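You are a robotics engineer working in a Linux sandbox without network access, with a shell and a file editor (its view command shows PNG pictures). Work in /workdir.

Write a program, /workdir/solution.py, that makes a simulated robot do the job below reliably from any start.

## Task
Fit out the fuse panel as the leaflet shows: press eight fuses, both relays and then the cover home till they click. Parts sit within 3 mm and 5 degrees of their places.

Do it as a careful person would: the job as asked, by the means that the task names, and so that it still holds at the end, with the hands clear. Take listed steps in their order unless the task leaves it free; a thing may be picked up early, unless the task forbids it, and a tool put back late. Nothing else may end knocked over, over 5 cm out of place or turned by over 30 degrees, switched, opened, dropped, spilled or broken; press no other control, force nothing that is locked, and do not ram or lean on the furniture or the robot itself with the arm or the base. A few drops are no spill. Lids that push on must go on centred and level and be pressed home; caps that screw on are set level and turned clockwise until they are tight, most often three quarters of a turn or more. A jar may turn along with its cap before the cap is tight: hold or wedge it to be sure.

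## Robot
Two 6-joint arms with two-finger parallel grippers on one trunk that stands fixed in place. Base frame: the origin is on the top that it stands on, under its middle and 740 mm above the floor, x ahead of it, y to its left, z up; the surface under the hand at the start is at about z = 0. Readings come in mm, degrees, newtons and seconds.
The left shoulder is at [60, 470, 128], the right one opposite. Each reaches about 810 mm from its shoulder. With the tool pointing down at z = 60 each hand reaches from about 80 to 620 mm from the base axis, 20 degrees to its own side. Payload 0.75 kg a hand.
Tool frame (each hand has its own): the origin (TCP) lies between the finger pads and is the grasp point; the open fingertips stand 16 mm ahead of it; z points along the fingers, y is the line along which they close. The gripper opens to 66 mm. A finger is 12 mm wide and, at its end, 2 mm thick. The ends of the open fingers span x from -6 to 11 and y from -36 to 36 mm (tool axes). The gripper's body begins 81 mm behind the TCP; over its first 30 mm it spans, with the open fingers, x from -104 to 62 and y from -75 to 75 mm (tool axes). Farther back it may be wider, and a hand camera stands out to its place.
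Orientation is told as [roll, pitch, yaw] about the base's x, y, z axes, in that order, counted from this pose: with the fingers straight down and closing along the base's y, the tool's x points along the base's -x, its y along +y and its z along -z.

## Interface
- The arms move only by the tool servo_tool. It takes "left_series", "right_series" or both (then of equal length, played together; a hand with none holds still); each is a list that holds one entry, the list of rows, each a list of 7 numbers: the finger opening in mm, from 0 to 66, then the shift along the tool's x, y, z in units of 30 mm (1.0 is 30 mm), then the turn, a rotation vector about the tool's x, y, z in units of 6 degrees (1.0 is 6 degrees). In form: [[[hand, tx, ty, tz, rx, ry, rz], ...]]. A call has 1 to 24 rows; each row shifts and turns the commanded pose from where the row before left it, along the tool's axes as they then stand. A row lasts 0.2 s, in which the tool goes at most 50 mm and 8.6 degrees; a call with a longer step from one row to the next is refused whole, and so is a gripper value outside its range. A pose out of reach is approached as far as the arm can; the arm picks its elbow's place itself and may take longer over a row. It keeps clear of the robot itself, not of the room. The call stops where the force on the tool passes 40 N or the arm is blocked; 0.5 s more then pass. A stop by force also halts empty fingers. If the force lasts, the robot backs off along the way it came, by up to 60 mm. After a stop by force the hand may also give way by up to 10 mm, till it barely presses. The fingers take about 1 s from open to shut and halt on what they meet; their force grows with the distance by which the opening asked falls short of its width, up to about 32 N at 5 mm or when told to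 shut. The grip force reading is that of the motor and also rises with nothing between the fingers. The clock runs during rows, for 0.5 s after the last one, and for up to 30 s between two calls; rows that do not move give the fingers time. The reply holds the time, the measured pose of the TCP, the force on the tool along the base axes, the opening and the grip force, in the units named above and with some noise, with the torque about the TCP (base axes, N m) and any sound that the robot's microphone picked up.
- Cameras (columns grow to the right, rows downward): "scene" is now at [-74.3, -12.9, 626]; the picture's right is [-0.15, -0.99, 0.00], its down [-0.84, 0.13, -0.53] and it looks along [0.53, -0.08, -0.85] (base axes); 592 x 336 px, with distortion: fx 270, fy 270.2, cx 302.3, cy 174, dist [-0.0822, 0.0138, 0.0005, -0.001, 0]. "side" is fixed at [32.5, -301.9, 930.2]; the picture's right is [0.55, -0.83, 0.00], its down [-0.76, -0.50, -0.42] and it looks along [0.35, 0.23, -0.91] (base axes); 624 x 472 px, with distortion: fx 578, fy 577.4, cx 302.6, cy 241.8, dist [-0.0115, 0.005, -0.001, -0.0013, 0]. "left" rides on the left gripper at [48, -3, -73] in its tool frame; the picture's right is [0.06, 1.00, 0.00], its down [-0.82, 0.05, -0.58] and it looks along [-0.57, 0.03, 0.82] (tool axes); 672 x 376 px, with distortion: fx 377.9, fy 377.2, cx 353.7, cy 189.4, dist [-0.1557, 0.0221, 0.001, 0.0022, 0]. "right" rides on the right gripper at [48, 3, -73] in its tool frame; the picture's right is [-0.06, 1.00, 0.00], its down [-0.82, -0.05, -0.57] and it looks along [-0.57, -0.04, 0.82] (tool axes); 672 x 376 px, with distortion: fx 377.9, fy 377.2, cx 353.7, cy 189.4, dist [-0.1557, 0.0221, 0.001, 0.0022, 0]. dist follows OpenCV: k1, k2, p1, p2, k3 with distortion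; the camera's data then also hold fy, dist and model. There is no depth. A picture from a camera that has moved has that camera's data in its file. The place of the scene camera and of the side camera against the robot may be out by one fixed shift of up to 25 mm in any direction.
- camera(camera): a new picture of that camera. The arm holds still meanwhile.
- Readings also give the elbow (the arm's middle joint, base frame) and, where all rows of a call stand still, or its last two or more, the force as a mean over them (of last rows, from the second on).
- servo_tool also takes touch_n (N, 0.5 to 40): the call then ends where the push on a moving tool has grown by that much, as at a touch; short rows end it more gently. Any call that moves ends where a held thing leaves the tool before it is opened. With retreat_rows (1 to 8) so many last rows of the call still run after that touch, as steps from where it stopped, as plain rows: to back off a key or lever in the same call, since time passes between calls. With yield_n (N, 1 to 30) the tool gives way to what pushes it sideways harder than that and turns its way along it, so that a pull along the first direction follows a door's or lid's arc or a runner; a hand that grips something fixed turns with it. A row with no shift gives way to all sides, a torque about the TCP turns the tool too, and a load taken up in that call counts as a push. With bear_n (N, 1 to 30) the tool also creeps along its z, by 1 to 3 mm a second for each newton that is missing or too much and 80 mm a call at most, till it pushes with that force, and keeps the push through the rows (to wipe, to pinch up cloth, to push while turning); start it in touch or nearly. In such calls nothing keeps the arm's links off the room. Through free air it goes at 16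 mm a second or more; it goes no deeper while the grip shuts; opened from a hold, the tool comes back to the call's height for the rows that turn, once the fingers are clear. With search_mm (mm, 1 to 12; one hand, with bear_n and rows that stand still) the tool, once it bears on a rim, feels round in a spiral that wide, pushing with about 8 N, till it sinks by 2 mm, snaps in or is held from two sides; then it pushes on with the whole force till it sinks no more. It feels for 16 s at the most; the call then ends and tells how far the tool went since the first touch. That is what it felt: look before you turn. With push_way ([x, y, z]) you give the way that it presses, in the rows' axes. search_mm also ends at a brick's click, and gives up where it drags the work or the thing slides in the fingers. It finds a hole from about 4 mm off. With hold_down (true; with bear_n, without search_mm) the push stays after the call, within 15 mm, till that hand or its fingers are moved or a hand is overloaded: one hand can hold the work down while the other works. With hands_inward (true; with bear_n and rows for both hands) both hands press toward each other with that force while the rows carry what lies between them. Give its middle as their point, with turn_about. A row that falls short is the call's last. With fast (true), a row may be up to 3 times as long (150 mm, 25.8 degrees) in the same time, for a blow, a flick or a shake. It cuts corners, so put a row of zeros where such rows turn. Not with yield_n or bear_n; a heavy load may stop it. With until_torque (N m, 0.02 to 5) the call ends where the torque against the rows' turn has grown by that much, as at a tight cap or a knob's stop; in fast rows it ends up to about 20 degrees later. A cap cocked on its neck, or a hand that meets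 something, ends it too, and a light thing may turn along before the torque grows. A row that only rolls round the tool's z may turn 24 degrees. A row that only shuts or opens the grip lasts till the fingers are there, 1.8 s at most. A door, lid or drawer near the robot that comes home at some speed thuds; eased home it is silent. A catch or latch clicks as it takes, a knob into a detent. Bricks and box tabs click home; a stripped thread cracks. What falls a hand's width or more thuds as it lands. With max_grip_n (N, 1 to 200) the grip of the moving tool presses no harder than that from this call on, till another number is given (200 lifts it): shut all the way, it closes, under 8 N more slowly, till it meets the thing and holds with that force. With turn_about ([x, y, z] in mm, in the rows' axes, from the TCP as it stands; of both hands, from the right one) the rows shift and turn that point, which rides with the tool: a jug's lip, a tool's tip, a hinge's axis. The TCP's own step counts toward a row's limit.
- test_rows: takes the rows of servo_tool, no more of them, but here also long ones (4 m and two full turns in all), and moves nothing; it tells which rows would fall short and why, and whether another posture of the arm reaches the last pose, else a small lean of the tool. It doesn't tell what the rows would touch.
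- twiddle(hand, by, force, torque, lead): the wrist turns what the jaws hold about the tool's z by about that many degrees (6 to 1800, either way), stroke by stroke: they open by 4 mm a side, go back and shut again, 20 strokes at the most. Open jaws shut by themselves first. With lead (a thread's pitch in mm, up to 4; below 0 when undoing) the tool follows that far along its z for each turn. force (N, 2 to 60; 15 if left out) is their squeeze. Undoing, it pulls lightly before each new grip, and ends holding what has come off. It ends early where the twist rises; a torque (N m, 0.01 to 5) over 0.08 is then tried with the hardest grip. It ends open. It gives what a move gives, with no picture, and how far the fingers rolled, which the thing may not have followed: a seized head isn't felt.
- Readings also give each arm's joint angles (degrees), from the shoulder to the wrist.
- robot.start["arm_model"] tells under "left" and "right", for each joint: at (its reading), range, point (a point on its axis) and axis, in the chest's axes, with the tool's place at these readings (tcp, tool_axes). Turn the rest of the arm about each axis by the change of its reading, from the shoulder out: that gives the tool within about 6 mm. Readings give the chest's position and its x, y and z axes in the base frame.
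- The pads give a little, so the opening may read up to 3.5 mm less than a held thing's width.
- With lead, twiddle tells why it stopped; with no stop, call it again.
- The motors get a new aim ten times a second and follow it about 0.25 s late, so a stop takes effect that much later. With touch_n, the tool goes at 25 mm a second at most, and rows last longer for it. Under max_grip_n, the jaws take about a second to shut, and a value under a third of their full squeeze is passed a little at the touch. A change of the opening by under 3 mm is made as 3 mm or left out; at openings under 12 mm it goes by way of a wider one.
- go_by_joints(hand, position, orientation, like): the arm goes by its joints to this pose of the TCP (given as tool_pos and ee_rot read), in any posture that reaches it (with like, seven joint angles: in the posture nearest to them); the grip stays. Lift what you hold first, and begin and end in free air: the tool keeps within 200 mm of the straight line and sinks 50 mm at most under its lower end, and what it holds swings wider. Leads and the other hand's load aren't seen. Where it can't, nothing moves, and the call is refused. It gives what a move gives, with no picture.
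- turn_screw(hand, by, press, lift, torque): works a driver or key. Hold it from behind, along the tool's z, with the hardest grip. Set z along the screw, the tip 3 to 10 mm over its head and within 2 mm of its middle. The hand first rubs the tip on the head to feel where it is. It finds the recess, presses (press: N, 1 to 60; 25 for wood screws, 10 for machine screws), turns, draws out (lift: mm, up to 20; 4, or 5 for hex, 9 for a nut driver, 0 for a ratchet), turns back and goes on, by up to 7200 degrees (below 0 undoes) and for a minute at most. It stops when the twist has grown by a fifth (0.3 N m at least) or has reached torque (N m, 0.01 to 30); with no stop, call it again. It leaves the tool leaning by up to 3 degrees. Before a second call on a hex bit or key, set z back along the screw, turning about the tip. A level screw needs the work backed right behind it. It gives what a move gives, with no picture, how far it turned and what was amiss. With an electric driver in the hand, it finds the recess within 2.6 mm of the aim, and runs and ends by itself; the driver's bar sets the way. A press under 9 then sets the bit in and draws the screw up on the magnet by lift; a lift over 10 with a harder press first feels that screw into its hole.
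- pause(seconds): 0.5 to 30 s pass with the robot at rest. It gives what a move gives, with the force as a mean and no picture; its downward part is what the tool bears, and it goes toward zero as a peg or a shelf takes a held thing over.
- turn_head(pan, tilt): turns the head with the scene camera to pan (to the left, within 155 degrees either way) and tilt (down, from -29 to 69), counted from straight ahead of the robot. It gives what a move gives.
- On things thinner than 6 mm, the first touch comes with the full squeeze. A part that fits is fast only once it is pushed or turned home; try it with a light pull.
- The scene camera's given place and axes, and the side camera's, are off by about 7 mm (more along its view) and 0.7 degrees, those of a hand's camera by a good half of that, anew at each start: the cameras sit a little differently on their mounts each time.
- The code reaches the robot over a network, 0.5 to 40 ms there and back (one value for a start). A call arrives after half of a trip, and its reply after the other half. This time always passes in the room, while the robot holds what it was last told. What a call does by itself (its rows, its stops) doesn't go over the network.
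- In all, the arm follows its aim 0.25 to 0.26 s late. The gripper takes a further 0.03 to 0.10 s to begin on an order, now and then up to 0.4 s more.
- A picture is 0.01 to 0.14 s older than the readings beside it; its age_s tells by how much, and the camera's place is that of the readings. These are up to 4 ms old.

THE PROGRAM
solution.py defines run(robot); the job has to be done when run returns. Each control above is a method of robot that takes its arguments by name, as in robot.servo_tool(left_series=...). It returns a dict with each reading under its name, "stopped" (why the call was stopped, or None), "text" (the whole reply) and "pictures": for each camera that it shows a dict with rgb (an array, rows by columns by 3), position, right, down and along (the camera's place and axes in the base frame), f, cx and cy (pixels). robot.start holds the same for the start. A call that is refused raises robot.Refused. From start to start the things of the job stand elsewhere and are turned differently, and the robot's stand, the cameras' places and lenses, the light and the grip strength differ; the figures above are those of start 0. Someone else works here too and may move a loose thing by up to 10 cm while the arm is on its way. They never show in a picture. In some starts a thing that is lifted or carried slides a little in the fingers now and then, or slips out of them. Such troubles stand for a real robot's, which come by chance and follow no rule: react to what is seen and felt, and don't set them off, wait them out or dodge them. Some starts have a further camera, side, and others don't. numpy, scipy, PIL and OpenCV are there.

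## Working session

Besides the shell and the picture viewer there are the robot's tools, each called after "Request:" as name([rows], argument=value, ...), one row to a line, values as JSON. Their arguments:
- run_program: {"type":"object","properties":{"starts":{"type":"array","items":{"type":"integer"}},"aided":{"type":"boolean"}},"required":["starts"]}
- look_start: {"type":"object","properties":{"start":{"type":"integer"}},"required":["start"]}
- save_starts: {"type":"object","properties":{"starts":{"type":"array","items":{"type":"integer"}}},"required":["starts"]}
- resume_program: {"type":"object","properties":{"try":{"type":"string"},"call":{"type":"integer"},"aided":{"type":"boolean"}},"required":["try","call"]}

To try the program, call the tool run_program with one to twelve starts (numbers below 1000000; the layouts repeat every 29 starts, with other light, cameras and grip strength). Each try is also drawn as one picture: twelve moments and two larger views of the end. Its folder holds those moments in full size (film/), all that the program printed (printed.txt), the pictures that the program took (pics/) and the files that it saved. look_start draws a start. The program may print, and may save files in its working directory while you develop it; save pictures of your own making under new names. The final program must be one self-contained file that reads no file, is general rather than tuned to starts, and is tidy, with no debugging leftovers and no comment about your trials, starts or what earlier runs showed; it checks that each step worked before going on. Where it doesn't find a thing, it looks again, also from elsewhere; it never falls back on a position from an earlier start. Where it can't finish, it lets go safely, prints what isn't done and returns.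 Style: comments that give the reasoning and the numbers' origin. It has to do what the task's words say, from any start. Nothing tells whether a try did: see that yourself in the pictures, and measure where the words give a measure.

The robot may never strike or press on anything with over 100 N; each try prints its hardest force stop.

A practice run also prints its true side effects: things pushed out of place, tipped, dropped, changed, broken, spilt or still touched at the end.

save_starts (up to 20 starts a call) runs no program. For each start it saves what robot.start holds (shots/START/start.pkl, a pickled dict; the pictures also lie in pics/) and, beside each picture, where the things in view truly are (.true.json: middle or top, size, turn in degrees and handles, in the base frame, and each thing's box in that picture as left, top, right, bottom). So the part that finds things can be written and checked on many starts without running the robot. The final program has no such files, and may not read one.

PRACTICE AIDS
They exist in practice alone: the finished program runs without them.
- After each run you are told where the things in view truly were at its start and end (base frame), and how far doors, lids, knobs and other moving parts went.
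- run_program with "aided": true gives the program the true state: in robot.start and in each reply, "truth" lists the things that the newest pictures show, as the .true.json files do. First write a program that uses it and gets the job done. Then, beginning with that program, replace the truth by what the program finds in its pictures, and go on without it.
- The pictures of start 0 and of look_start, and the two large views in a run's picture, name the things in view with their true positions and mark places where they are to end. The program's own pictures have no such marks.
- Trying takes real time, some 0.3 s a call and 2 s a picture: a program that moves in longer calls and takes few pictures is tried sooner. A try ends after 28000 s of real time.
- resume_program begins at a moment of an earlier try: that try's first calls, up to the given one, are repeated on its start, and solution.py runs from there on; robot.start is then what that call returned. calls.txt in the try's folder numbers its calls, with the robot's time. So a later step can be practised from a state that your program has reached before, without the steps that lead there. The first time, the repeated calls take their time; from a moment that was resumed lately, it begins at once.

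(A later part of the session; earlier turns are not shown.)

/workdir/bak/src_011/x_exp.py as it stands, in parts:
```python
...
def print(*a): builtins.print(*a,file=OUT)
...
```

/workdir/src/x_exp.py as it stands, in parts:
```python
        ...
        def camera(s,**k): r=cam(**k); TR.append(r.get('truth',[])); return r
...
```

Request:
run_program(starts=[130,131,132,133,134,135,136,137,138,139,140,141], aided=true)

```text
start 130: the program ran to its end; ended at 1192 s after 860 calls; force stops 0; side effects: none; picture: runs/037_start130/film.png
truly, at the start (base frame, mm): red blade fuse middle [507.0, -318.0, 3.0], turned 65.0 degrees; blue blade fuse middle [481.0, 14.0, 3.0], turned 153.0 degrees; orange blade fuse middle [484.0, -171.0, 3.0], turned -5.0 degrees; green blade fuse middle [583.0, -317.0, 3.0], turned 154.0 degrees; brown blade fuse middle [424.0, -342.0, 3.0], turned -118.0 degrees; yellow blade fuse middle [458.0, -114.0, 3.0], turned 6.0 degrees; red blade fuse middle [360.0, -341.0, 3.0], turned 67.0 degrees; blue blade fuse middle [222.0, 5.0, 3.0], turned 148.0 degrees; relay middle [205.0, -259.0, 8.0], turned 10.0 degrees; relay middle [173.0, -43.0, 8.0], turned -42.0 degrees; clear panel cover middle [330.0, 160.0, 28.0], turned 3.0 degrees; food mill bowl middle [377.0, 565.0, 66.0], turned -90.0 degrees; bearing sleeve middle [410.0, 360.0, 32.0], turned -90.0 degrees; thumb nut middle [465.0, 365.0, 16.0], turned -90.0 degrees; mill paddle middle [325.0, 325.0, 62.0], turned -90.0 degrees; fuse holder middle [355.0, -260.0, 9.0], turned -90.0 degrees
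truly, at the end (base frame, mm): red blade fuse middle [338.0, -54.0, 40.0], turned 90.0 degrees; blue blade fuse middle [338.0, -87.0, 40.0], turned 90.0 degrees; orange blade fuse middle [385.0, -54.0, 40.0], turned 90.0 degrees; green blade fuse middle [385.0, -87.0, 41.0], turned 90.0 degrees; brown blade fuse middle [338.0, 12.0, 40.0], turned 90.0 degrees; yellow blade fuse middle [338.0, -21.0, 40.0], turned 90.0 degrees; red blade fuse middle [385.0, 12.0, 40.0], turned 90.0 degrees; blue blade fuse middle [385.0, -21.0, 40.0], turned 90.0 degrees; relay middle [338.0, -128.0, 46.0], turned 90.0 degrees; relay middle [385.0, -128.0, 46.0], turned 90.0 degrees; clear panel cover middle [355.0, -60.0, 58.0], turned 90.0 degrees; food mill bowl middle [377.0, 565.0, 66.0], turned -90.0 degrees; small pumpkin roll middle [265.0, -520.0, 37.0], turned -90.0 degrees; sugared slate board middle [265.0, -520.0, 4.0], turned -90.0 degrees; mill paddle middle [325.0, 325.0, 62.0], turned -90.0 degrees; bearing sleeve middle [410.0, 360.0, 32.0], turned -90.0 degrees
VERDICT ok [1. 2.]

start 131: the program ran to its end; ended at 1291 s after 939 calls; force stops 0; side effects: none; picture: runs/037_start131/film.png
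truly, at the start (base frame, mm): red blade fuse middle [178.0, -34.0, 3.0], turned 14.0 degrees; blue blade fuse middle [470.0, -67.0, 3.0], turned -25.0 degrees; orange blade fuse middle [453.0, -364.0, 3.0], turned 9.0 degrees; green blade fuse middle [460.0, -123.0, 3.0], turned -56.0 degrees; brown blade fuse middle [207.0, -125.0, 3.0], turned -74.0 degrees; yellow blade fuse middle [508.0, -196.0, 3.0], turned 93.0 degrees; red blade fuse middle [158.0, -267.0, 3.0], turned -129.0 degrees; blue blade fuse middle [202.0, -180.0, 3.0], turned 32.0 degrees; relay middle [380.0, 148.0, 8.0], turned 31.0 degrees; relay middle [394.0, -351.0, 8.0], turned 100.0 degrees; clear panel cover middle [222.0, 145.0, 28.0], turned 6.0 degrees; purple blade fuse middle [335.0, -239.0, 18.0], turned -90.0 degrees; white blade fuse middle [263.0, -281.0, 18.0], turned -90.0 degrees; brass crank nut middle [410.0, 290.0, 16.0], turned -90.0 degrees; leaflet middle [629.0, -60.0, 133.0], turned -90.0 degrees; fuse holder middle [355.0, -260.0, 9.0], turned -90.0 degrees
truly, at the end (base frame, mm): red blade fuse middle [385.0, 12.0, 40.0], turned 90.0 degrees; blue blade fuse middle [385.0, -21.0, 40.0], turned 90.0 degrees; orange blade fuse middle [385.0, -54.0, 40.0], turned 90.0 degrees; green blade fuse middle [385.0, -87.0, 41.0], turned 90.0 degrees; brown blade fuse middle [338.0, 12.0, 40.0], turned 90.0 degrees; yellow blade fuse middle [338.0, -21.0, 40.0], turned 90.0 degrees; red blade fuse middle [338.0, -54.0, 40.0], turned 90.0 degrees; blue blade fuse middle [338.0, -87.0, 40.0], turned 90.0 degrees; relay middle [385.0, -128.0, 46.0], turned 90.0 degrees; relay middle [338.0, -128.0, 46.0], turned 90.0 degrees; clear panel cover middle [355.0, -60.0, 58.0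], turned 90.0 degrees; food mill bowl middle [377.0, 565.0, 66.0], turned -90.0 degrees; small pumpkin roll middle [265.0, -520.0, 37.0], turned -90.0 degrees; sugared slate board middle [265.0, -520.0, 4.0], turned -90.0 degrees; mill paddle middle [325.0, 325.0, 62.0], turned -90.0 degrees; bearing sleeve middle [410.0, 360.0, 32.0], turned -90.0 degrees
Setback: the part has slid in the fingers
Setback: the part has slid in the fingers
VERDICT ok [1. 1.]

start 132: the program ran to its end; ended at 1078 s after 844 calls; force stops 0; side effects: none; picture: runs/037_start132/film.png
truly, at the start (base frame, mm): red blade fuse middle [235.0, -127.0, 3.0], turned 95.0 degrees; blue blade fuse middle [192.0, -205.0, 3.0], turned 22.0 degrees; orange blade fuse middle [234.0, -181.0, 3.0], turned -104.0 degrees; green blade fuse middle [438.0, -386.0, 3.0], turned -79.0 degrees; brown blade fuse middle [203.0, -43.0, 3.0], turned 129.0 degrees; yellow blade fuse middle [489.0, -197.0, 3.0], turned -3.0 degrees; red blade fuse middle [426.0, -199.0, 3.0], turned -84.0 degrees; blue blade fuse middle [151.0, -144.0, 3.0], turned 146.0 degrees; relay middle [373.0, -192.0, 8.0], turned 57.0 degrees; relay middle [479.0, -146.0, 8.0], turned -39.0 degrees; clear panel cover middle [340.0, 160.0, 28.0], turned -8.0 degrees; purple blade fuse middle [335.0, -239.0, 18.0], turned -90.0 degrees; fuse holder middle [355.0, -260.0, 9.0], turned -90.0 degrees; white blade fuse middle [263.0, -281.0, 18.0], turned -90.0 degrees; small pumpkin roll middle [265.0, -520.0, 37.0], turned -90.0 degrees; leaflet middle [629.0, -60.0, 133.0], turned -90.0 degrees
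truly, at the end (base frame, mm): red blade fuse middle [385.0, 12.0, 41.0], turned 90.0 degrees; blue blade fuse middle [338.0, -87.0, 40.0], turned 90.0 degrees; orange blade fuse middle [385.0, -54.0, 40.0], turned 90.0 degrees; green blade fuse middle [385.0, -87.0, 41.0], turned 90.0 degrees; brown blade fuse middle [338.0, 12.0, 40.0], turned 90.0 degrees; yellow blade fuse middle [338.0, -21.0, 40.0], turned 90.0 degrees; red blade fuse middle [338.0, -54.0, 41.0], turned 90.0 degrees; blue blade fuse middle [385.0, -21.0, 40.0], turned 90.0 degrees; relay middle [338.0, -128.0, 46.0], turned 90.0 degrees; relay middle [385.0, -128.0, 46.0], turned 90.0 degrees; clear panel cover middle [355.0, -60.0, 58.0], turned -89.0 degrees; small pumpkin roll middle [265.0, -520.0, 37.0], turned -90.0 degrees; food mill bowl middle [377.0, 565.0, 66.0], turned -90.0 degrees; sugared slate board middle [265.0, -520.0, 4.0], turned -90.0 degrees; mill paddle middle [325.0, 325.0, 62.0], turned -90.0 degrees; bearing sleeve middle [410.0, 360.0, 32.0], turned -90.0 degrees
VERDICT ok [1. 1.]

start 133: the program ran to its end; ended at 1261 s after 918 calls; force stops 0; side effects: none; picture: runs/037_start133/film.png
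truly, at the start (base frame, mm): red blade fuse middle [202.0, -322.0, 3.0], turned 28.0 degrees; blue blade fuse middle [451.0, -195.0, 3.0], turned 151.0 degrees; orange blade fuse middle [460.0, 81.0, 3.0], turned -26.0 degrees; green blade fuse middle [501.0, -199.0, 3.0], turned -47.0 degrees; brown blade fuse middle [284.0, -345.0, 3.0], turned -47.0 degrees; yellow blade fuse middle [453.0, -72.0, 3.0], turned -10.0 degrees; red blade fuse middle [144.0, -127.0, 3.0], turned 106.0 degrees; blue blade fuse middle [338.0, -350.0, 3.0], turned 128.0 degrees; relay middle [488.0, 29.0, 8.0], turned -136.0 degrees; relay middle [210.0, -34.0, 8.0], turned 136.0 degrees; clear panel cover middle [400.0, 173.0, 28.0], turned -169.0 degrees; purple blade fuse middle [335.0, -239.0, 18.0], turned -90.0 degrees; fuse holder middle [355.0, -260.0, 9.0], turned -90.0 degrees; white blade fuse middle [263.0, -281.0, 18.0], turned -90.0 degrees; small pumpkin roll middle [265.0, -520.0, 37.0], turned -90.0 degrees; leaflet middle [629.0, -60.0, 133.0], turned -90.0 degrees
truly, at the end (base frame, mm): red blade fuse middle [338.0, -54.0, 41.0], turned 90.0 degrees; blue blade fuse middle [385.0, -21.0, 40.0], turned 90.0 degrees; orange blade fuse middle [385.0, -54.0, 40.0], turned 90.0 degrees; green blade fuse middle [385.0, -87.0, 40.0], turned 90.0 degrees; brown blade fuse middle [338.0, 12.0, 40.0], turned 90.0 degrees; yellow blade fuse middle [338.0, -21.0, 41.0], turned 90.0 degrees; red blade fuse middle [385.0, 12.0, 41.0], turned 90.0 degrees; blue blade fuse middle [338.0, -87.0, 40.0], turned 90.0 degrees; relay middle [385.0, -128.0, 47.0], turned 90.0 degrees; relay middle [338.0, -128.0, 46.0], turned 90.0 degrees; clear panel cover middle [355.0,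 -60.0, 58.0], turned -91.0 degrees; food mill bowl middle [377.0, 565.0, 66.0], turned -90.0 degrees; small pumpkin roll middle [265.0, -520.0, 37.0], turned -90.0 degrees; sugared slate board middle [265.0, -520.0, 4.0], turned -90.0 degrees; mill paddle middle [325.0, 325.0, 62.0], turned -90.0 degrees; bearing sleeve middle [410.0, 360.0, 32.0], turned -90.0 degrees
Setback: the part stands in its socket but has not clicked
VERDICT ok [1. 2.]

start 134: the program ran to its end; ended at 1337 s after 952 calls; force stops 0; side effects: none; picture: runs/037_start134/film.png
truly, at the start (base frame, mm): red blade fuse middle [333.0, -194.0, 3.0], turned 151.0 degrees; blue blade fuse middle [242.0, -54.0, 3.0], turned 40.0 degrees; orange blade fuse middle [246.0, 11.0, 3.0], turned -62.0 degrees; green blade fuse middle [468.0, -60.0, 3.0], turned -71.0 degrees; brown blade fuse middle [487.0, -137.0, 3.0], turned -24.0 degrees; yellow blade fuse middle [441.0, -138.0, 3.0], turned 46.0 degrees; red blade fuse middle [251.0, -344.0, 3.0], turned 36.0 degrees; blue blade fuse middle [244.0, -176.0, 3.0], turned -29.0 degrees; relay middle [473.0, -14.0, 8.0], turned 164.0 degrees; relay middle [446.0, 44.0, 13.0], turned -47.0 degrees; clear panel cover middle [346.0, 157.0, 28.0], turned 9.0 degrees; purple blade fuse middle [335.0, -239.0, 18.0], turned -90.0 degrees; white blade fuse middle [263.0, -281.0, 18.0], turned -90.0 degrees; fuse holder middle [355.0, -260.0, 9.0], turned -90.0 degrees; brass crank nut middle [410.0, 290.0, 16.0], turned -90.0 degrees; thumb nut middle [465.0, 285.0, 16.0], turned -90.0 degrees
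truly, at the end (base frame, mm): red blade fuse middle [385.0, 12.0, 40.0], turned 90.0 degrees; blue blade fuse middle [338.0, -87.0, 40.0], turned 90.0 degrees; orange blade fuse middle [385.0, -54.0, 40.0], turned 90.0 degrees; green blade fuse middle [385.0, -87.0, 40.0], turned 90.0 degrees; brown blade fuse middle [338.0, 12.0, 41.0], turned 90.0 degrees; yellow blade fuse middle [338.0, -21.0, 41.0], turned 90.0 degrees; red blade fuse middle [338.0, -54.0, 41.0], turned 90.0 degrees; blue blade fuse middle [385.0, -21.0, 40.0], turned 90.0 degrees; relay middle [385.0, -128.0, 46.0], turned 90.0 degrees; relay middle [338.0, -128.0, 46.0], turned 90.0 degrees; clear panel cover middle [355.0, -60.0, 58.0], turned 90.0 degrees; food mill bowl middle [377.0, 565.0, 66.0], turned -90.0 degrees; small pumpkin roll middle [265.0, -520.0, 37.0], turned -90.0 degrees; sugared slate board middle [265.0, -520.0, 4.0], turned -90.0 degrees; mill paddle middle [325.0, 325.0, 62.0], turned -90.0 degrees; bearing sleeve middle [410.0, 360.0, 32.0], turned -90.0 degrees
Setback: the part stands in its socket but has not clicked
Setback: the part is no longer there
VERDICT ok [1. 3.]

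start 135: the program ran to its end; ended at 1111 s after 850 calls; force stops 0; side effects: none; picture: runs/037_start135/film.png
truly, at the start (base frame, mm): red blade fuse middle [150.0, -316.0, 3.0], turned 161.0 degrees; blue blade fuse middle [417.0, -374.0, 3.0], turned 94.0 degrees; orange blade fuse middle [346.0, -372.0, 3.0], turned 71.0 degrees; green blade fuse middle [148.0, -43.0, 3.0], turned -102.0 degrees; brown blade fuse middle [131.0, -199.0, 3.0], turned 50.0 degrees; yellow blade fuse middle [94.0, -117.0, 3.0], turned 73.0 degrees; red blade fuse middle [222.0, 58.0, 3.0], turned 70.0 degrees; blue blade fuse middle [192.0, -9.0, 3.0], turned -75.0 degrees; relay middle [165.0, -91.0, 8.0], turned -109.0 degrees; relay middle [354.0, -193.0, 12.0], turned 17.0 degrees; clear panel cover middle [369.0, 129.0, 28.0], turned -13.0 degrees; food mill bowl middle [377.0, 566.0, 66.0], turned -90.0 degrees; bearing sleeve middle [410.0, 360.0, 32.0], turned -90.0 degrees; thumb nut middle [465.0, 365.0, 16.0], turned -90.0 degrees; mill paddle middle [325.0, 325.0, 62.0], turned -90.0 degrees; mill parts board middle [365.0, 325.0, 10.0], turned -90.0 degrees
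truly, at the end (base frame, mm): red blade fuse middle [385.0, 12.0, 41.0], turned 90.0 degrees; blue blade fuse middle [338.0, -87.0, 40.0], turned 90.0 degrees; orange blade fuse middle [385.0, -54.0, 41.0], turned 90.0 degrees; green blade fuse middle [385.0, -87.0, 40.0], turned 90.0 degrees; brown blade fuse middle [338.0, 12.0, 40.0], turned 90.0 degrees; yellow blade fuse middle [338.0, -21.0, 41.0], turned 90.0 degrees; red blade fuse middle [338.0, -54.0, 40.0], turned 90.0 degrees; blue blade fuse middle [385.0, -21.0, 40.0], turned 90.0 degrees; relay middle [385.0, -128.0, 46.0], turned 90.0 degrees; relay middle [338.0, -128.0, 46.0], turned 90.0 degrees; clear panel cover middle [355.0, -60.0, 58.0], turned -91.0 degrees; food mill bowl middle [377.0, 566.0, 66.0], turned -90.0 degrees; small pumpkin roll middle [265.0, -520.0, 37.0], turned -90.0 degrees; mill paddle middle [325.0, 325.0, 62.0], turned -90.0 degrees; sugared slate board middle [265.0, -520.0, 4.0], turned -90.0 degrees; bearing sleeve middle [410.0, 360.0, 32.0], turned -90.0 degrees
VERDICT ok [1. 2.]

start 136: the program ran to its end; ended at 1212 s after 859 calls; force stops 0; side effects: none; picture: runs/037_start136/film.png
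truly, at the start (base frame, mm): red blade fuse middle [486.0, -124.0, 3.0], turned -26.0 degrees; blue blade fuse middle [175.0, -117.0, 3.0], turned -116.0 degrees; orange blade fuse middle [357.0, -377.0, 3.0], turned -125.0 degrees; green blade fuse middle [489.0, -25.0, 3.0], turned 88.0 degrees; brown blade fuse middle [187.0, -171.0, 3.0], turned 125.0 degrees; yellow blade fuse middle [223.0, -63.0, 3.0], turned -99.0 degrees; red blade fuse middle [182.0, -38.0, 3.0], turned 175.0 degrees; blue blade fuse middle [260.0, -364.0, 3.0], turned 132.0 degrees; relay middle [229.0, -125.0, 8.0], turned -76.0 degrees; relay middle [414.0, -366.0, 8.0], turned -63.0 degrees; clear panel cover middle [294.0, 127.0, 28.0], turned -153.0 degrees; fuse holder middle [355.0, -260.0, 9.0], turned -90.0 degrees; purple blade fuse middle [335.0, -239.0, 18.0], turned -90.0 degrees; white blade fuse middle [263.0, -281.0, 18.0], turned -90.0 degrees; small pumpkin roll middle [265.0, -520.0, 37.0], turned -90.0 degrees; sugared slate board middle [265.0, -520.0, 4.0], turned -90.0 degrees
truly, at the end (base frame, mm): red blade fuse middle [385.0, 12.0, 40.0], turned 90.0 degrees; blue blade fuse middle [385.0, -21.0, 40.0], turned 90.0 degrees; orange blade fuse middle [385.0, -54.0, 40.0], turned 90.0 degrees; green blade fuse middle [385.0, -87.0, 40.0], turned 90.0 degrees; brown blade fuse middle [338.0, 12.0, 40.0], turned 90.0 degrees; yellow blade fuse middle [338.0, -21.0, 40.0], turned 90.0 degrees; red blade fuse middle [338.0, -54.0, 40.0], turned 90.0 degrees; blue blade fuse middle [338.0, -87.0, 40.0], turned 90.0 degrees; relay middle [338.0, -128.0, 46.0], turned 90.0 degrees; relay middle [385.0, -128.0, 46.0], turned 90.0 degrees; clear panel cover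 middle [355.0, -60.0, 58.0], turned -90.0 degrees; food mill bowl middle [377.0, 565.0, 66.0], turned -90.0 degrees; small pumpkin roll middle [265.0, -520.0, 37.0], turned -90.0 degrees; sugared slate board middle [265.0, -520.0, 4.0], turned -90.0 degrees; mill paddle middle [325.0, 325.0, 62.0], turned -90.0 degrees; bearing sleeve middle [410.0, 360.0, 32.0], turned -90.0 degrees
VERDICT ok [0. 1.]

start 137: the program ran to its end; ended at 1327 s after 1014 calls; force stops 0; side effects: none; picture: runs/037_start137/film.png
truly, at the start (base frame, mm): red blade fuse middle [451.0, -22.0, 3.0], turned 4.0 degrees; blue blade fuse middle [484.0, -161.0, 3.0], turned -145.0 degrees; orange blade fuse middle [264.0, -23.0, 3.0], turned 119.0 degrees; green blade fuse middle [179.0, -67.0, 3.0], turned -85.0 degrees; brown blade fuse middle [252.0, -335.0, 3.0], turned 89.0 degrees; yellow blade fuse middle [473.0, -374.0, 3.0], turned -128.0 degrees; red blade fuse middle [473.0, -96.0, 3.0], turned 25.0 degrees; blue blade fuse middle [490.0, -22.0, 3.0], turned -145.0 degrees; relay middle [206.0, -81.0, 8.0], turned -79.0 degrees; relay middle [241.0, -177.0, 8.0], turned 16.0 degrees; clear panel cover middle [388.0, 159.0, 28.0], turned -2.0 degrees; purple blade fuse middle [335.0, -239.0, 18.0], turned -90.0 degrees; white blade fuse middle [263.0, -281.0, 18.0], turned -90.0 degrees; fuse holder middle [355.0, -260.0, 9.0], turned -90.0 degrees; brass crank nut middle [410.0, 290.0, 16.0], turned -90.0 degrees; mill paddle middle [325.0, 325.0, 62.0], turned -90.0 degrees
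truly, at the end (base frame, mm): red blade fuse middle [385.0, 12.0, 41.0], turned 90.0 degrees; blue blade fuse middle [338.0, -87.0, 40.0], turned 90.0 degrees; orange blade fuse middle [385.0, -54.0, 40.0], turned 90.0 degrees; green blade fuse middle [385.0, -87.0, 41.0], turned 90.0 degrees; brown blade fuse middle [338.0, 12.0, 40.0], turned 90.0 degrees; yellow blade fuse middle [338.0, -21.0, 40.0], turned 90.0 degrees; red blade fuse middle [338.0, -54.0, 40.0], turned 90.0 degrees; blue blade fuse middle [385.0, -21.0, 40.0], turned 90.0 degrees; relay middle [385.0, -128.0, 46.0], turned 90.0 degrees; relay middle [338.0, -128.0, 48.0], turned 90.0 degrees; clear panel cover middle [355.0, -60.0, 58.0], turned -90.0 degrees; food mill bowl middle [377.0, 565.0, 66.0], turned -90.0 degrees; small pumpkin roll middle [265.0, -520.0, 37.0], turned -90.0 degrees; sugared slate board middle [265.0, -520.0, 4.0], turned -90.0 degrees; mill paddle middle [325.0, 325.0, 62.0], turned -90.0 degrees; bearing sleeve middle [410.0, 360.0, 32.0], turned -90.0 degrees
Setback: the part has slid in the fingers
Setback: the part is not where it was left
VERDICT ok [2. 2.]

start 138: the program ran to its end; ended at 1176 s after 883 calls; force stops 0; side effects: none; picture: runs/037_start138/film.png
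truly, at the start (base frame, mm): red blade fuse middle [227.0, -57.0, 3.0], turned 23.0 degrees; blue blade fuse middle [455.0, -72.0, 3.0], turned 18.0 degrees; orange blade fuse middle [439.0, 152.0, 3.0], turned 135.0 degrees; green blade fuse middle [487.0, -113.0, 3.0], turned -45.0 degrees; brown blade fuse middle [493.0, 4.0, 3.0], turned -176.0 degrees; yellow blade fuse middle [465.0, -155.0, 3.0], turned 99.0 degrees; red blade fuse middle [359.0, -338.0, 3.0], turned 78.0 degrees; blue blade fuse middle [504.0, -172.0, 3.0], turned 90.0 degrees; relay middle [409.0, -412.0, 8.0], turned 52.0 degrees; relay middle [211.0, -109.0, 8.0], turned 58.0 degrees; clear panel cover middle [199.0, 90.0, 28.0], turned -79.0 degrees; purple blade fuse middle [335.0, -239.0, 18.0], turned -90.0 degrees; fuse holder middle [355.0, -260.0, 9.0], turned -90.0 degrees; white blade fuse middle [263.0, -281.0, 18.0], turned -90.0 degrees; leaflet middle [629.0, -60.0, 133.0], turned -90.0 degrees; brass crank nut middle [410.0, 290.0, 16.0], turned -90.0 degrees
truly, at the end (base frame, mm): red blade fuse middle [338.0, -54.0, 40.0], turned 90.0 degrees; blue blade fuse middle [338.0, -87.0, 40.0], turned 90.0 degrees; orange blade fuse middle [385.0, -54.0, 40.0], turned 90.0 degrees; green blade fuse middle [385.0, -87.0, 40.0], turned 90.0 degrees; brown blade fuse middle [338.0, 12.0, 41.0], turned 90.0 degrees; yellow blade fuse middle [338.0, -21.0, 40.0], turned 90.0 degrees; red blade fuse middle [385.0, 12.0, 40.0], turned 90.0 degrees; blue blade fuse middle [385.0, -21.0, 40.0], turned 90.0 degrees; relay middle [385.0, -128.0, 47.0], turned 90.0 degrees; relay middle [338.0, -128.0, 46.0], turned 90.0 degrees; clear panel cover middle [355.0, -60.0, 58.0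], turned 90.0 degrees; food mill bowl middle [377.0, 565.0, 66.0], turned -90.0 degrees; small pumpkin roll middle [265.0, -520.0, 37.0], turned -90.0 degrees; sugared slate board middle [265.0, -520.0, 4.0], turned -90.0 degrees; mill paddle middle [325.0, 325.0, 62.0], turned -90.0 degrees; bearing sleeve middle [410.0, 360.0, 32.0], turned -90.0 degrees
VERDICT ok [1. 2.]

start 139: the program ran to its end; ended at 1157 s after 870 calls; force stops 0; side effects: none; picture: runs/037_start139/film.png
truly, at the start (base frame, mm): red blade fuse middle [312.0, -371.0, 3.0], turned 24.0 degrees; blue blade fuse middle [111.0, -246.0, 3.0], turned 61.0 degrees; orange blade fuse middle [157.0, -61.0, 3.0], turned 93.0 degrees; green blade fuse middle [186.0, -206.0, 3.0], turned 85.0 degrees; brown blade fuse middle [479.0, -1.0, 3.0], turned 41.0 degrees; yellow blade fuse middle [203.0, -54.0, 3.0], turned 159.0 degrees; red blade fuse middle [190.0, -255.0, 3.0], turned -85.0 degrees; blue blade fuse middle [455.0, -53.0, 3.0], turned 13.0 degrees; relay middle [474.0, -124.0, 8.0], turned -2.0 degrees; relay middle [375.0, -381.0, 8.0], turned -121.0 degrees; clear panel cover middle [333.0, 162.0, 28.0], turned 18.0 degrees; fuse holder middle [355.0, -260.0, 9.0], turned -90.0 degrees; purple blade fuse middle [335.0, -239.0, 18.0], turned -90.0 degrees; white blade fuse middle [263.0, -281.0, 18.0], turned -90.0 degrees; brass crank nut middle [410.0, 290.0, 16.0], turned -90.0 degrees; small pumpkin roll middle [265.0, -520.0, 37.0], turned -90.0 degrees
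truly, at the end (base frame, mm): red blade fuse middle [338.0, -54.0, 41.0], turned 90.0 degrees; blue blade fuse middle [338.0, -87.0, 40.0], turned 90.0 degrees; orange blade fuse middle [385.0, -54.0, 40.0], turned 90.0 degrees; green blade fuse middle [385.0, -87.0, 40.0], turned 90.0 degrees; brown blade fuse middle [338.0, 12.0, 40.0], turned 90.0 degrees; yellow blade fuse middle [338.0, -21.0, 40.0], turned 90.0 degrees; red blade fuse middle [385.0, 12.0, 40.0], turned 90.0 degrees; blue blade fuse middle [385.0, -21.0, 41.0], turned 90.0 degrees; relay middle [385.0, -128.0, 46.0], turned 90.0 degrees; relay middle [338.0, -128.0, 47.0], turned 90.0 degrees; clear panel cover middle [355.0, -60.0, 58.0], turned 90.0 degrees; food mill bowl middle [377.0, 565.0, 66.0], turned -90.0 degrees; small pumpkin roll middle [265.0, -520.0, 37.0], turned -90.0 degrees; sugared slate board middle [265.0, -520.0, 4.0], turned -90.0 degrees; mill paddle middle [325.0, 325.0, 62.0], turned -90.0 degrees; bearing sleeve middle [410.0, 360.0, 32.0], turned -90.0 degrees
VERDICT ok [1. 2.]

start 140: the program ran to its end; ended at 1272 s after 986 calls; force stops 0; side effects: none; picture: runs/037_start140/film.png
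truly, at the start (base frame, mm): red blade fuse middle [302.0, -374.0, 3.0], turned 100.0 degrees; blue blade fuse middle [463.0, -11.0, 3.0], turned -147.0 degrees; orange blade fuse middle [480.0, -78.0, 3.0], turned 15.0 degrees; green blade fuse middle [181.0, -108.0, 3.0], turned 56.0 degrees; brown blade fuse middle [265.0, -350.0, 3.0], turned 104.0 degrees; yellow blade fuse middle [372.0, -376.0, 3.0], turned -139.0 degrees; red blade fuse middle [190.0, -162.0, 3.0], turned -133.0 degrees; blue blade fuse middle [502.0, -237.0, 3.0], turned -57.0 degrees; relay middle [492.0, -125.0, 8.0], turned 84.0 degrees; relay middle [90.0, -164.0, 8.0], turned 83.0 degrees; clear panel cover middle [269.0, 123.0, 28.0], turned 19.0 degrees; small pumpkin roll middle [265.0, -520.0, 37.0], turned -90.0 degrees; purple blade fuse middle [335.0, -239.0, 18.0], turned -90.0 degrees; sugared slate board middle [265.0, -520.0, 4.0], turned -90.0 degrees; fuse holder middle [355.0, -260.0, 9.0], turned -90.0 degrees; white blade fuse middle [263.0, -281.0, 18.0], turned -90.0 degrees
truly, at the end (base frame, mm): red blade fuse middle [338.0, -54.0, 40.0], turned 90.0 degrees; blue blade fuse middle [338.0, -87.0, 41.0], turned 90.0 degrees; orange blade fuse middle [385.0, -54.0, 41.0], turned 90.0 degrees; green blade fuse middle [385.0, -87.0, 40.0], turned 90.0 degrees; brown blade fuse middle [338.0, 12.0, 40.0], turned 90.0 degrees; yellow blade fuse middle [338.0, -21.0, 41.0], turned 90.0 degrees; red blade fuse middle [385.0, 12.0, 41.0], turned 90.0 degrees; blue blade fuse middle [385.0, -21.0, 40.0], turned 90.0 degrees; relay middle [338.0, -128.0, 46.0], turned 90.0 degrees; relay middle [385.0, -128.0, 47.0], turned 90.0 degrees; clear panel cover middle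 [355.0, -60.0, 58.0], turned 90.0 degrees; food mill bowl middle [377.0, 565.0, 66.0], turned -90.0 degrees; small pumpkin roll middle [265.0, -520.0, 37.0], turned -90.0 degrees; sugared slate board middle [265.0, -520.0, 4.0], turned -90.0 degrees; mill paddle middle [325.0, 325.0, 62.0], turned -90.0 degrees; bearing sleeve middle [410.0, 360.0, 32.0], turned -90.0 degrees
Setback: the part has slid in the fingers
Setback: stopped in row 1 (left hand): the held thing left the tool; the commanded pose is now the measured one
VERDICT ok [1. 2.]

start 141: the program ran to its end; ended at 1155 s after 881 calls; force stops 0; side effects: none; picture: runs/037_start141/film.png
truly, at the start (base frame, mm): red blade fuse middle [284.0, -415.0, 3.0], turned -6.0 degrees; blue blade fuse middle [281.0, -251.0, 3.0], turned -173.0 degrees; orange blade fuse middle [470.0, 28.0, 3.0], turned 178.0 degrees; green blade fuse middle [229.0, -183.0, 3.0], turned 49.0 degrees; brown blade fuse middle [464.0, -265.0, 3.0], turned -73.0 degrees; yellow blade fuse middle [371.0, -270.0, 3.0], turned -129.0 degrees; red blade fuse middle [419.0, -455.0, 3.0], turned 133.0 degrees; blue blade fuse middle [478.0, -338.0, 3.0], turned 53.0 degrees; relay middle [541.0, -412.0, 8.0], turned -39.0 degrees; relay middle [202.0, -125.0, 8.0], turned -19.0 degrees; clear panel cover middle [251.0, 73.0, 28.0], turned 5.0 degrees; food mill bowl middle [377.0, 515.0, 66.0], turned -90.0 degrees; purple blade fuse middle [301.0, -303.0, 18.0], turned -93.0 degrees; fuse holder middle [320.0, -325.0, 9.0], turned -93.0 degrees; white blade fuse middle [227.0, -342.0, 18.0], turned -93.0 degrees; leaflet middle [629.0, 490.0, 133.0], turned -90.0 degrees
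truly, at the end (base frame, mm): red blade fuse middle [338.0, -104.0, 40.0], turned 90.0 degrees; blue blade fuse middle [338.0, -137.0, 41.0], turned 90.0 degrees; orange blade fuse middle [385.0, -104.0, 40.0], turned 90.0 degrees; green blade fuse middle [385.0, -137.0, 41.0], turned 90.0 degrees; brown blade fuse middle [338.0, -39.0, 42.0], turned 90.0 degrees; yellow blade fuse middle [338.0, -71.0, 40.0], turned 90.0 degrees; red blade fuse middle [385.0, -38.0, 40.0], turned 90.0 degrees; blue blade fuse middle [385.0, -71.0, 40.0], turned 90.0 degrees; relay middle [385.0, -178.0, 47.0], turned 90.0 degrees; relay middle [338.0, -178.0, 46.0], turned 90.0 degrees; clear panel cover middle [355.0, -110.0, 58.0], turned -90.0 degrees; food mill bowl middle [377.0, 515.0, 66.0], turned -90.0 degrees; small pumpkin roll middle [265.0, -570.0, 37.0], turned -90.0 degrees; sugared slate board middle [265.0, -570.0, 4.0], turned -90.0 degrees; white blade fuse middle [227.0, -342.0, 18.0], turned -93.0 degrees; fuse holder middle [320.0, -325.0, 9.0], turned -93.0 degrees
Setback: the part stands in its socket but has not clicked
VERDICT [('green', 30.0, -27, (array([0., 0., 1.]), 5, 0.0, 'green')), ('brown', -17.0, 72, (array([ 0., -1.,  2.]), 9, 0.0, 'brown'))] [1. 1.]
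```

```bash
cd /workdir && f=runs/037_start141/out.txt; n=$(grep -n "take brown" $f | cut -d: -f1); sed -n "$n,\$p" $f | sed 's/  */ /g' | cut -c1-140 | head -90
```

```text
945 take brown [109.25 -50.96 2.46] right 45
953 refit take [1.] [-2.41 1.83 0.7 -0.4 0.09 -0.51]
958 sunk [ 0.31 -0.34 -0.03] [1.5 1.2 0.1]
959 gap 18.0
960 refit lift [1.] [-0.89 -0.06 0.71 -0.33 0.05 -0.46]
960 grip [4.34 0. 2.28] [2.85 0.09 2.12]
969 fix 9 [-0.08 -0.35 1.02 0.17 0.16 -0.02]
970 true [-2. 1. 18.] 1 0.0 hand [-20.3 72.77 63.36] roll -0.8 gap 18.0
971 true [-1. -1. 16.] 0 0.0 hand [-19.93 70.97 61.3 ] roll -0.6 gap 18.0
972 true [ 1. -2. 16.] 1 0.0 hand [-17.55 70.36 60.61] roll -0.5 gap 18.0
972 true [ 1. 1. 15.] 1 0.0 hand [-18.25 73.54 60.2 ] roll -0.6 gap 18.0
973 true [ 0. 2. 15.] 1 0.0 hand [-18.93 73.92 60.4 ] roll -0.7 gap 18.0
974 true [-1. -2. 12.] 1 0.0 hand [-19.44 70.23 56.89] roll -0.2 gap 18.0
974 fix 9 [ 0.04 -0.03 -0.11 0.05 0.15 0.02]
974 head 0.82 [0. 0.]
975 true [ 0. -1. 13.] 0 0.0 hand [-19.03 71.63 57.53] roll -0.8 gap 18.0
975 down 8.5 [ 0.07 -0.3 ] 11.0 [-1.7 -4.4 1.5]
975 true [ 0. 0. 13.] 1 0.0 hand [-19.13 72.14 57.44] roll -1.0 gap 18.0
975 down 9.0 [-0.02 0.2 ] 10.9 [-1.4 -2.1 1.4]
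976 true [-1. -1. 10.] 1 0.0 hand [-19.75 71.32 54.72] roll -0.6 gap 18.0
976 down 8.9 [-0.63 -0.59] 8.2 [-0.4 -4.7 1. ]
977 true [ 0. -1. 7.] 2 0.0 hand [-19.41 71.12 52.43] roll -0.5 gap 18.0
977 down 6.2 [-0.3 -0.79] 5.9 [-3.2 -6.8 1.3]
978 true [0. 0. 7.] 2 0.0 hand [-19.34 72. 51.86] roll -0.5 gap 18.0
978 down 3.9 [-0.24 0.1 ] 5.3 [-3.8 -7.4 2.8]
978 true [0. 0. 6.] 2 0.0 hand [-19.41 72.2 50.58] roll -0.5 gap 18.0
978 down 3.3 [-0.31 0.3 ] 4.0 [-4.2 -8.2 4.6]
979 true [0. 1. 5.] 2 0.0 hand [-19.42 72.38 50.37] roll -0.4 gap 18.0
979 down 2.0 [-0.32 0.48] 3.8 [-3.8 -4.3 7. ]
980 true [0. 1. 5.] 2 0.0 hand [-19.37 73.41 50. ] roll -0.5 gap 18.0
980 down 1.8 [-0.28 1.51] 3.5 [-5.3 -5.7 9.2]
980 true [0. 1. 5.] 1 0.0 hand [-18.29 73.31 49.45] roll -0.6 gap 18.0
980 press 3 [-18.29 73.31 49.45] [-3.4 -0.7 12.4] 18.0
981 true [0. 1. 2.] 2 0.0 hand [-18.09 73.26 47.05] roll -0.4 gap 18.0
981 press 6 [-18.09 73.26 47.05] [-4.5 -5.4 16.5] 18.0
982 heard snap
982 true [1. 1. 1.] 5 0.0 hand [-17.36 72.66 45.46] roll -0.7 gap 18.0
982 press 9 [-17.36 72.66 45.46] [-3.2 -2.2 19.3] 18.0
983 true [1. 0. 1.] 5 0.0 hand [-17.35 72.26 45.17] roll -0.8 gap 18.0
984 true [0. 0. 1.] 3 0.0 hand [-17.03 72.16 45.39] roll -0.7 gap 28.1
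985 true [0. 0. 1.] 3 0.0 hand [-16.96 74.07 62.62] roll -2.6 gap 28.1
986 true [0. 0. 1.] 3 0.0 hand [-17.23 74.18 81.11] roll -2.4 gap 28.1
986 fix 10 [ 0.09 -0.11 0.22 -0.1 0.08 0.06]
986 head 0.86 [-0.11 -0.23]
986 RESULT brown -17.0 72
986 take relay [ 185.38 -303.13 7.5 ] right 45
994 refit take [1. 1.] [-1.61 -0.39 2.53 -0.28 -0.04 0.72]
998 sunk [ 0.01 -0.01 -0.14] [-6.1 0.8 2. ]
999 gap 21.2
1000 refit lift [0.78 1. ] [-0.34 -0.11 0.4 0.63 0.07 0.49]
1000 grip [9.54 0. 0.04] [ 9. 0.07 -0.1 ]
1009 fix 2 [ 0.12 -0.28 0.33 0.04 0.04 0.01]
1011 true [-1. -2. 22.] 1 0.0 hand [ 29.1 -70.3 75.56] roll 1.1 gap 21.2
1011 true [ 1. 1. 23.] 1 0.0 hand [ 31. -66.74 76.11] roll 1.0 gap 21.2
1012 true [ 0. 1. 20.] 1 0.0 hand [ 29.83 -66.89 73.64] roll 0.8 gap 21.2
1013 true [ 1. -1. 16.] 1 0.0 hand [ 31.28 -68.64 69.21] roll 0.8 gap 21.2
1014 true [ 0. 0. 15.] 0 0.0 hand [ 30.39 -68.33 68.5 ] roll 0.6 gap 21.2
1014 true [ 1. 0. 14.] 0 0.0 hand [ 30.94 -67.94 67.02] roll 0.6 gap 21.2
1015 true [ 0. 0. 13.] 0 0.0 hand [ 30.64 -67.56 66.42] roll 0.7 gap 21.2
1016 true [ 0. 0. 12.] 1 0.0 hand [ 29.79 -67.98 65.38] roll 0.9 gap 21.2
1016 fix 2 [-0. 0.95 -0.07 -0.4 -0.04 0.29]
1016 head 1.0 [-0.03 -0.06]
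1016 true [0. 0. 9.] 1 0.0 hand [ 30. -68.89 62.79] roll 1.0 gap 21.2
1016 down 11.1 [-0.11 -0.79] 10.5 [-1.4 -0.1 1.6]
1017 true [0. 1. 7.] 0 0.0 hand [ 30.24 -67.55 60.5 ] roll 1.0 gap 21.2
1017 down 8.5 [0.13 0.54] 8.2 [-2.9 -2. 3.2]
1018 true [0. 1. 6.] 1 0.0 hand [ 29.86 -67.45 59.42] roll 0.8 gap 21.2
1018 down 6.2 [-0.25 0.62] 7.1 [0.6 1.9 4.9]
1019 true [0. 2. 6.] 1 0.0 hand [ 29.91 -67.35 59.24] roll 0.9 gap 21.2
1019 down 5.1 [-0.22 0.73] 6.9 [-3.2 0.9 7.1]
1019 true [0. 2. 6.] 1 0.0 hand [ 29.76 -67.28 59.07] roll 0.9 gap 21.2
1019 down 4.9 [-0.4 0.8] 6.8 [-4.1 2. 9. ]
1020 true [0. 2. 5.] 1 0.0 hand [ 29.69 -67.52 58.49] roll 0.8 gap 21.2
1020 press 3 [ 29.69 -67.52 58.49] [-1.8 0.4 11.3] 21.2
1021 true [0. 2. 4.] 1 0.0 hand [ 29.61 -67.25 56.91] roll 0.8 gap 21.2
1021 press 6 [ 29.61 -67.25 56.91] [-2. 1. 13.] 21.2
1022 true [0. 1. 3.] 1 0.0 hand [ 29.64 -67.6 56.13] roll 0.8 gap 21.2
1022 press 9 [ 29.64 -67.6 56.13] [-0.8 0.5 16.7] 21.2
1022 true [0. 1. 2.] 1 0.0 hand [ 29.71 -68.01 55.71] roll 0.8 gap 21.2
1022 press 12 [ 29.71 -68.01 55.71] [ 0.5 1.3 19.6] 21.2
1023 heard snap
1023 true [0. 0. 1.] 1 0.0 hand [ 29.8 -68.8 54.12] roll 1.0 gap 21.2
1023 press 15 [ 29.8 -68.8 54.12] [-1.6 -0.2 23.5] 21.2
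1024 true [0. 0. 1.] 1 0.0 hand [ 29.63 -68.81 54.03] roll 0.8 gap 21.2
1025 true [0. 0. 1.] 1 0.0 hand [ 29.75 -69.65 53.37] roll 0.8 gap 37.4
1026 true [0. 0. 1.] 1 0.0 hand [ 30.34 -67.83 71.57] roll -1.2 gap 37.4
1027 true [0. 0. 1.] 1 0.0 hand [ 29.45 -67.98 90.06] roll -1.2 gap 37.4
1027 fix 4 [ 0.21 0. -0.03 -0.14 0.04 0.16]
1027 head 1.0 [ 0.58 -0.02]
1027 RESULT relay 30.0 -68
```

```bash
cd /workdir && f=runs/037_start141/out.txt; n=$(grep -n "take green" $f | cut -d: -f1); sed -n "$n,\$p" $f | sed 's/  */ /g' | cut -c1-140 | head -48; grep -c . $f; grep -h FINAL runs/037*/out.txt | grep -v "), [012], " | cut -c1-100; grep  "^[0-9]* take" runs/037_start141/out.txt
```

```text
350 take green [110.56 -49.25 2.46] right 45
355 refit take [0.93] [-0.33 0.87 0.14 -0.11 -0.16 2.69]
361 sunk [0.25 0.14 0.11] [-9.7 -4.7 5.3]
362 gap 18.0
364 refit lift [0.97] [ 0.76 -0.02 -0.89 -0.24 0.15 -0.08]
364 grip [4.34 0. 2.28] [5.64 0.03 2.28]
371 fix 4 [-0.42 -0.16 0.82 -0.05 -0.02 0.02]
372 true [ 0. 0. 23.] 0 0.0 hand [ 28.36 -27.39 65.1 ] roll -0.1 gap 18.0
373 true [ 0. 1. 18.] 0 0.0 hand [ 27.78 -25.7 60.61] roll -0.2 gap 18.0
374 true [-1. 0. 17.] 0 0.0 hand [ 27.49 -26.69 59.42] roll -0.2 gap 18.0
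375 true [ 0. 0. 17.] 0 0.0 hand [ 27.89 -26.71 59.09] roll -0.2 gap 18.0
375 true [ 0. 1. 15.] 0 0.0 hand [ 27.81 -26.32 57.6 ] roll -0.2 gap 18.0
376 true [-1. 0. 14.] 0 0.0 hand [ 27.29 -26.58 56.3 ] roll -0.1 gap 18.0
376 fix 3 [ 0.63 0.7 -0.11 -0.34 0.03 0.27]
376 head 1.0 [-0.12 0.02]
377 true [-2. -1. 13.] 0 0.0 hand [ 26.88 -28.4 55.38] roll -0.3 gap 18.0
377 down 11.1 [-0.81 -1.4 ] 11.6 [-1.1 -2.6 2. ]
378 true [ 0. 1. 12.] 0 0.0 hand [ 28.67 -27.1 54.78] roll -0.2 gap 18.0
378 down 9.6 [ 0.92 -0.08] 11.0 [-2.6 -4.2 1.1]
378 true [-1. 0. 10.] 0 0.0 hand [ 27.52 -27.24 52.85] roll -0.4 gap 18.0
378 down 9.0 [-0.21 -0.25] 9.1 [0.3 1.1 2.5]
379 true [-1. 1. 8.] 0 0.0 hand [ 27.01 -27.01 50.64] roll -0.2 gap 18.0
379 down 7.1 [-0.7 0.01] 6.9 [-0.6 1.5 2.6]
380 true [-1. 1. 7.] 4 0.0 hand [ 27.44 -26.53 49.26] roll -0.1 gap 18.0
380 down 4.9 [-0.27 0.51] 5.5 [-1.5 -1.2 5.7]
380 true [-1. 2. 6.] 4 0.0 hand [ 27.5 -26.22 48.49] roll -0.3 gap 18.0
380 down 3.5 [-0.22 0.8 ] 4.7 [-3.3 -0.2 7.6]
381 true [-1. 1. 6.] 4 0.0 hand [ 27.56 -26.29 48.43] roll -0.4 gap 18.0
381 down 2.7 [-0.18 0.71] 4.7 [-4.1 0. 10.5]
382 true [0. 1. 6.] 3 1.0 hand [ 27.92 -26.23 48.26] roll -0.4 gap 18.0
382 down 2.7 [0.15 0.78] 4.5 [-4.3 -0.2 11.9]
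383 true [0. 1. 5.] 1 1.0 hand [ 28.5 -26.2 48.01] roll -0.7 gap 18.0
383 press 3 [ 28.5 -26.2 48.01] [-4.7 -2.6 15.3] 18.0
384 true [0. 1. 3.] 1 1.0 hand [ 28.94 -26.76 45.05] roll -0.4 gap 18.0
384 press 6 [ 28.94 -26.76 45.05] [-2.9 0.8 18.3] 18.0
384 true [0. 1. 3.] 1 1.0 hand [ 28.94 -26.75 45.05] roll -0.1 gap 18.0
384 press 9 [ 28.94 -26.75 45.05] [-5.5 -6. 22.6] 18.0
385 true [0. 1. 2.] 1 1.0 hand [ 28.94 -26.74 44.96] roll 0.1 gap 18.0
385 press 12 [ 28.94 -26.74 44.96] [-6. -6.4 25.9] 18.0
386 true [0. 1. 2.] 1 1.0 hand [ 28.96 -26.67 44.96] roll 0.2 gap 18.0
386 press 15 [ 28.96 -26.67 44.96] [-7.5 -5.1 31.1] 18.0
386 true [0. 1. 2.] 1 1.0 hand [ 28.96 -26.66 45.06] roll 0.2 gap 18.0
386 press 18 [ 28.96 -26.66 45.06] [-6.4 -9.6 35.7] 18.0
387 true [0. 1. 2.] 1 1.0 hand [ 28.96 -26.57 44.86] roll 0.2 gap 18.0
387 fix 2 [-0.24 -0.64 0.22 -0.02 -0.01 0.11]
387 head 1.0 [-1.25 -1.13]
388 true [0. 1. 2.] 0 0.0 hand [ 29.66 -26.02 44.45] roll -0.1 gap 27.8
390 true [0. 1. 2.] 0 0.0 hand [ 30.79 -23.49 62.28] roll -2.2 gap 27.8
577
1337 FINAL red -17.0 6 (array([0., 0., 1.]), 3, 0.0, 'red')
1155 FINAL green 30.0 -27 (array([0., 0., 1.]), 5, 0.0, 'green')
1155 FINAL brown -17.0 72 (array([ 0., -1.,  2.]), 9, 0.0, 'brown')
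350 take green [110.56 -49.25   2.46] right 45
476 take orange [-190.73   70.2     2.46] right 45
544 take blue [110.16 -49.22   2.46] right 45
582 take red [  67.84 -341.89    2.46] right 45
675 take blue [110.29 -49.66   2.46] right 45
740 take red [110.66 -50.89   2.46] right 45
870 take yellow [109.71 -49.39   2.46] right 45
945 take brown [109.25 -50.96   2.46] right 45
986 take relay [ 185.38 -303.13    7.5 ] right 45
1060 take relay [109.28 -46.09   7.5 ] right 45
```

```bash
cd /workdir && f=runs/037_start141/out.txt; awk '$1>=390 && $1<=425' $f | sed 's/  */ /g' | cut -c1-140; echo ...; awk '$1>=1095' $f | grep -v "true \[" | sed 's/  */ /g' | cut -c1-140 | head -70
```

```text
390 true [0. 1. 2.] 0 0.0 hand [ 30.79 -23.49 62.28] roll -2.2 gap 27.8
390 true [0. 1. 2.] 0 0.0 hand [ 28.79 -25.87 79.63] roll -1.8 gap 27.8
390 SETBACK the part stands in its socket but has not clicked
399 head 1.0 [-1.46 -0.4 ]
407 fix 0 [0. 0. 0. 0. 0. 0.]
411 press 3 [ 31.25 -28.27 52.09] [-5.1 -6.1 10.6] 0.0
412 press 6 [ 31.45 -28.69 51.68] [-1. -2.2 16. ] 0.0
413 heard snap
413 press 9 [ 31. -29.24 51.47] [-5.2 -6.2 19.7] 0.0
416 RESULT poked green 30.0 -27
416 fetch orange [115.6 141.18 2.46] left gap 31.1 lean -15 -> [-190. 70. 2.99]
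...
1095 fix 9 [-0.09 -0. 0.32 -0.02 -0.05 0.11]
1095 head 1.0 [ 0.19 -0.2 ]
1095 RESULT relay -17.0 -68
1099 review
1099 head 0.88 [ 0.16 -0.4 ]
1099 head 0.98 [ 0.01 -0.43]
1099 head 0.73 [0.42 0.05]
1099 head 0.92 [-0.39 -0.34]
1099 head 0.5 [ 3.3 -0.08]
1102 head 1.0 [-0.47 -0.57]
1102 head 0.0 [0. 0.]
1106 head 1.0 [ 0.16 -0.21]
1106 head 1.0 [0.11 0. ]
1106 head 1.0 [-0.16 -0.62]
1106 head 0.68 [-0.31 -0.44]
1106 head 0.8 [ 0.04 -0.53]
1106 cover right -12
1112 cover fit [1. 0.81] [-1.04 1.49 -2.55 0.2 0.35 0. ]
1117 cover fit [0.93 0.63] [-2.79 0.04 2.55 -0.15 1.11 -0.3 ]
1121 sunk [-0.16 0.36 -0.5 ] [-0.2 -2.4 0.1]
1122 gap 11.3
1123 cover held 0.91 [ 1.53 0.84 -0.26 -0.04 -0.05 -0.24]
1128 fix 4 [-0.07 -0.55 0.35 0.08 0.01 0.02]
1128 cover held 0.82 [ 0.24 0.13 -0.38 0.04 0. 0.6 ]
1132 fix 3 [ 0.19 -0.04 0.53 0.02 0.04 -0.03]
1132 cover held 0.82 [-0.01 0.01 -0. 0.04 0. -0.12]
1138 fix 4 [-0.22 0.2 0.03 0.02 -0.02 -0.17]
1138 cover held 0.79 [-0.06 0.04 0.21 0. -0.05 -0.09]
1138 down 13.3 [ 0.74 -0.04] 14.2 [2.7 4.4 2.1]
1139 down 12.2 [-0.18 -1.26] 10.8 [3.1 4.2 1.4]
1140 down 8.8 [0.23 1.53] 9.9 [-3.7 -5.9 -1.5]
1141 down 7.9 [-0.49 -0.38] 8.0 [4.9 9.1 0.1]
1141 down 6.0 [ 0.02 -0.47] 4.6 [1.6 3.7 0.4]
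1142 down 2.6 [ 0.23 -0.37] 4.1 [1.8 1.8 1.5]
1143 down 2.1 [ 0.13 -0.05] 3.5 [1.9 2.9 4.7]
1144 down 1.5 [0.54 0.13] 3.1 [1.1 2.5 5.1]
1144 down 1.1 [0.95 0.43] 2.6 [1.1 1.3 8.5]
1145 press 3 [ 0.42 1.74 76.86] [-0.9 0.8 12.7] 11.3
1146 press 6 [ 0.42 1.74 76.76] [ 2.4 4.4 20.1] 11.3
1146 press 9 [ 0.36 1.89 76.73] [ 0.9 0.7 21. ] 11.3
1147 heard snap
1147 press 12 [ 0.33 1.47 75.82] [-3.8 -4.4 25.4] 11.3
1151 RESULT cover
1155 FINAL green 30.0 -27 (array([0., 0., 1.]), 5, 0.0, 'green')
1155 FINAL orange 30.0 6 (array([0., 0., 0.]), 1, 0.0, 'orange')
1155 FINAL blue 30.0 39 (array([0., 0., 0.]), 1, 0.0, 'blue')
1155 FINAL red 30.0 72 (array([0., 0., 0.]), 1, 0.0, 'red')
1155 FINAL blue -17.0 -27 (array([0., 0., 1.]), 1, 0.0, 'blue')
1155 FINAL red -17.0 6 (array([0., 0., 0.]), 0, 0.0, 'red')
1155 FINAL yellow -17.0 39 (array([0., 0., 0.]), 0, 0.0, 'yellow')
1155 FINAL brown -17.0 72 (array([ 0., -1., 2.]), 9, 0.0, 'brown')
1155 FINAL relay 30.0 -68 (array([0., 0., 1.]), 1, 0.0, 'relay')
1155 FINAL relay -17.0 -68 (array([0., 0., 0.]), 0, 0.0, 'relay')
1155 FINAL clear 0 0 (array([0., 0., 0.]), 0, 0.0, 'clear')
1155 END cpu 173
```

```bash
cd /workdir && ls runs/037_start141; awk 'NR%1==0' runs/037_start141/calls.txt | tail -150 | cut -c1-90 | awk 'NR%6==0'; cat > solution.py <<'E'
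def run(robot):
    for cam in ('scene',):
        r=robot.camera(camera=cam)
        for t in r['truth']:
            if 'brown' in t['name'] or 'green' in t['name']: print(t)
E
```

```text
calls.txt
film
film.png
log.pkl
out.txt
pics
printed.txt
solution.py
737 1012.0 s servo_tool
743 1015.7 s camera
749 1020.2 s servo_tool
755 1024.9 s servo_tool
761 1043.9 s camera
767 1049.1 s servo_tool
773 1057.8 s servo_tool
779 1064.5 s camera
785 1069.2 s camera
791 1079.0 s servo_tool
797 1082.7 s servo_tool
803 1086.4 s servo_tool
809 1090.8 s servo_tool
815 1095.2 s camera
821 1102.2 s servo_tool
827 1112.4 s servo_tool
833 1116.7 s servo_tool
839 1120.9 s servo_tool
845 1127.7 s camera
851 1132.3 s servo_tool
857 1136.1 s servo_tool
863 1139.9 s servo_tool
869 1144.3 s servo_tool
875 1147.9 s camera
881 1155.4 s camera
```

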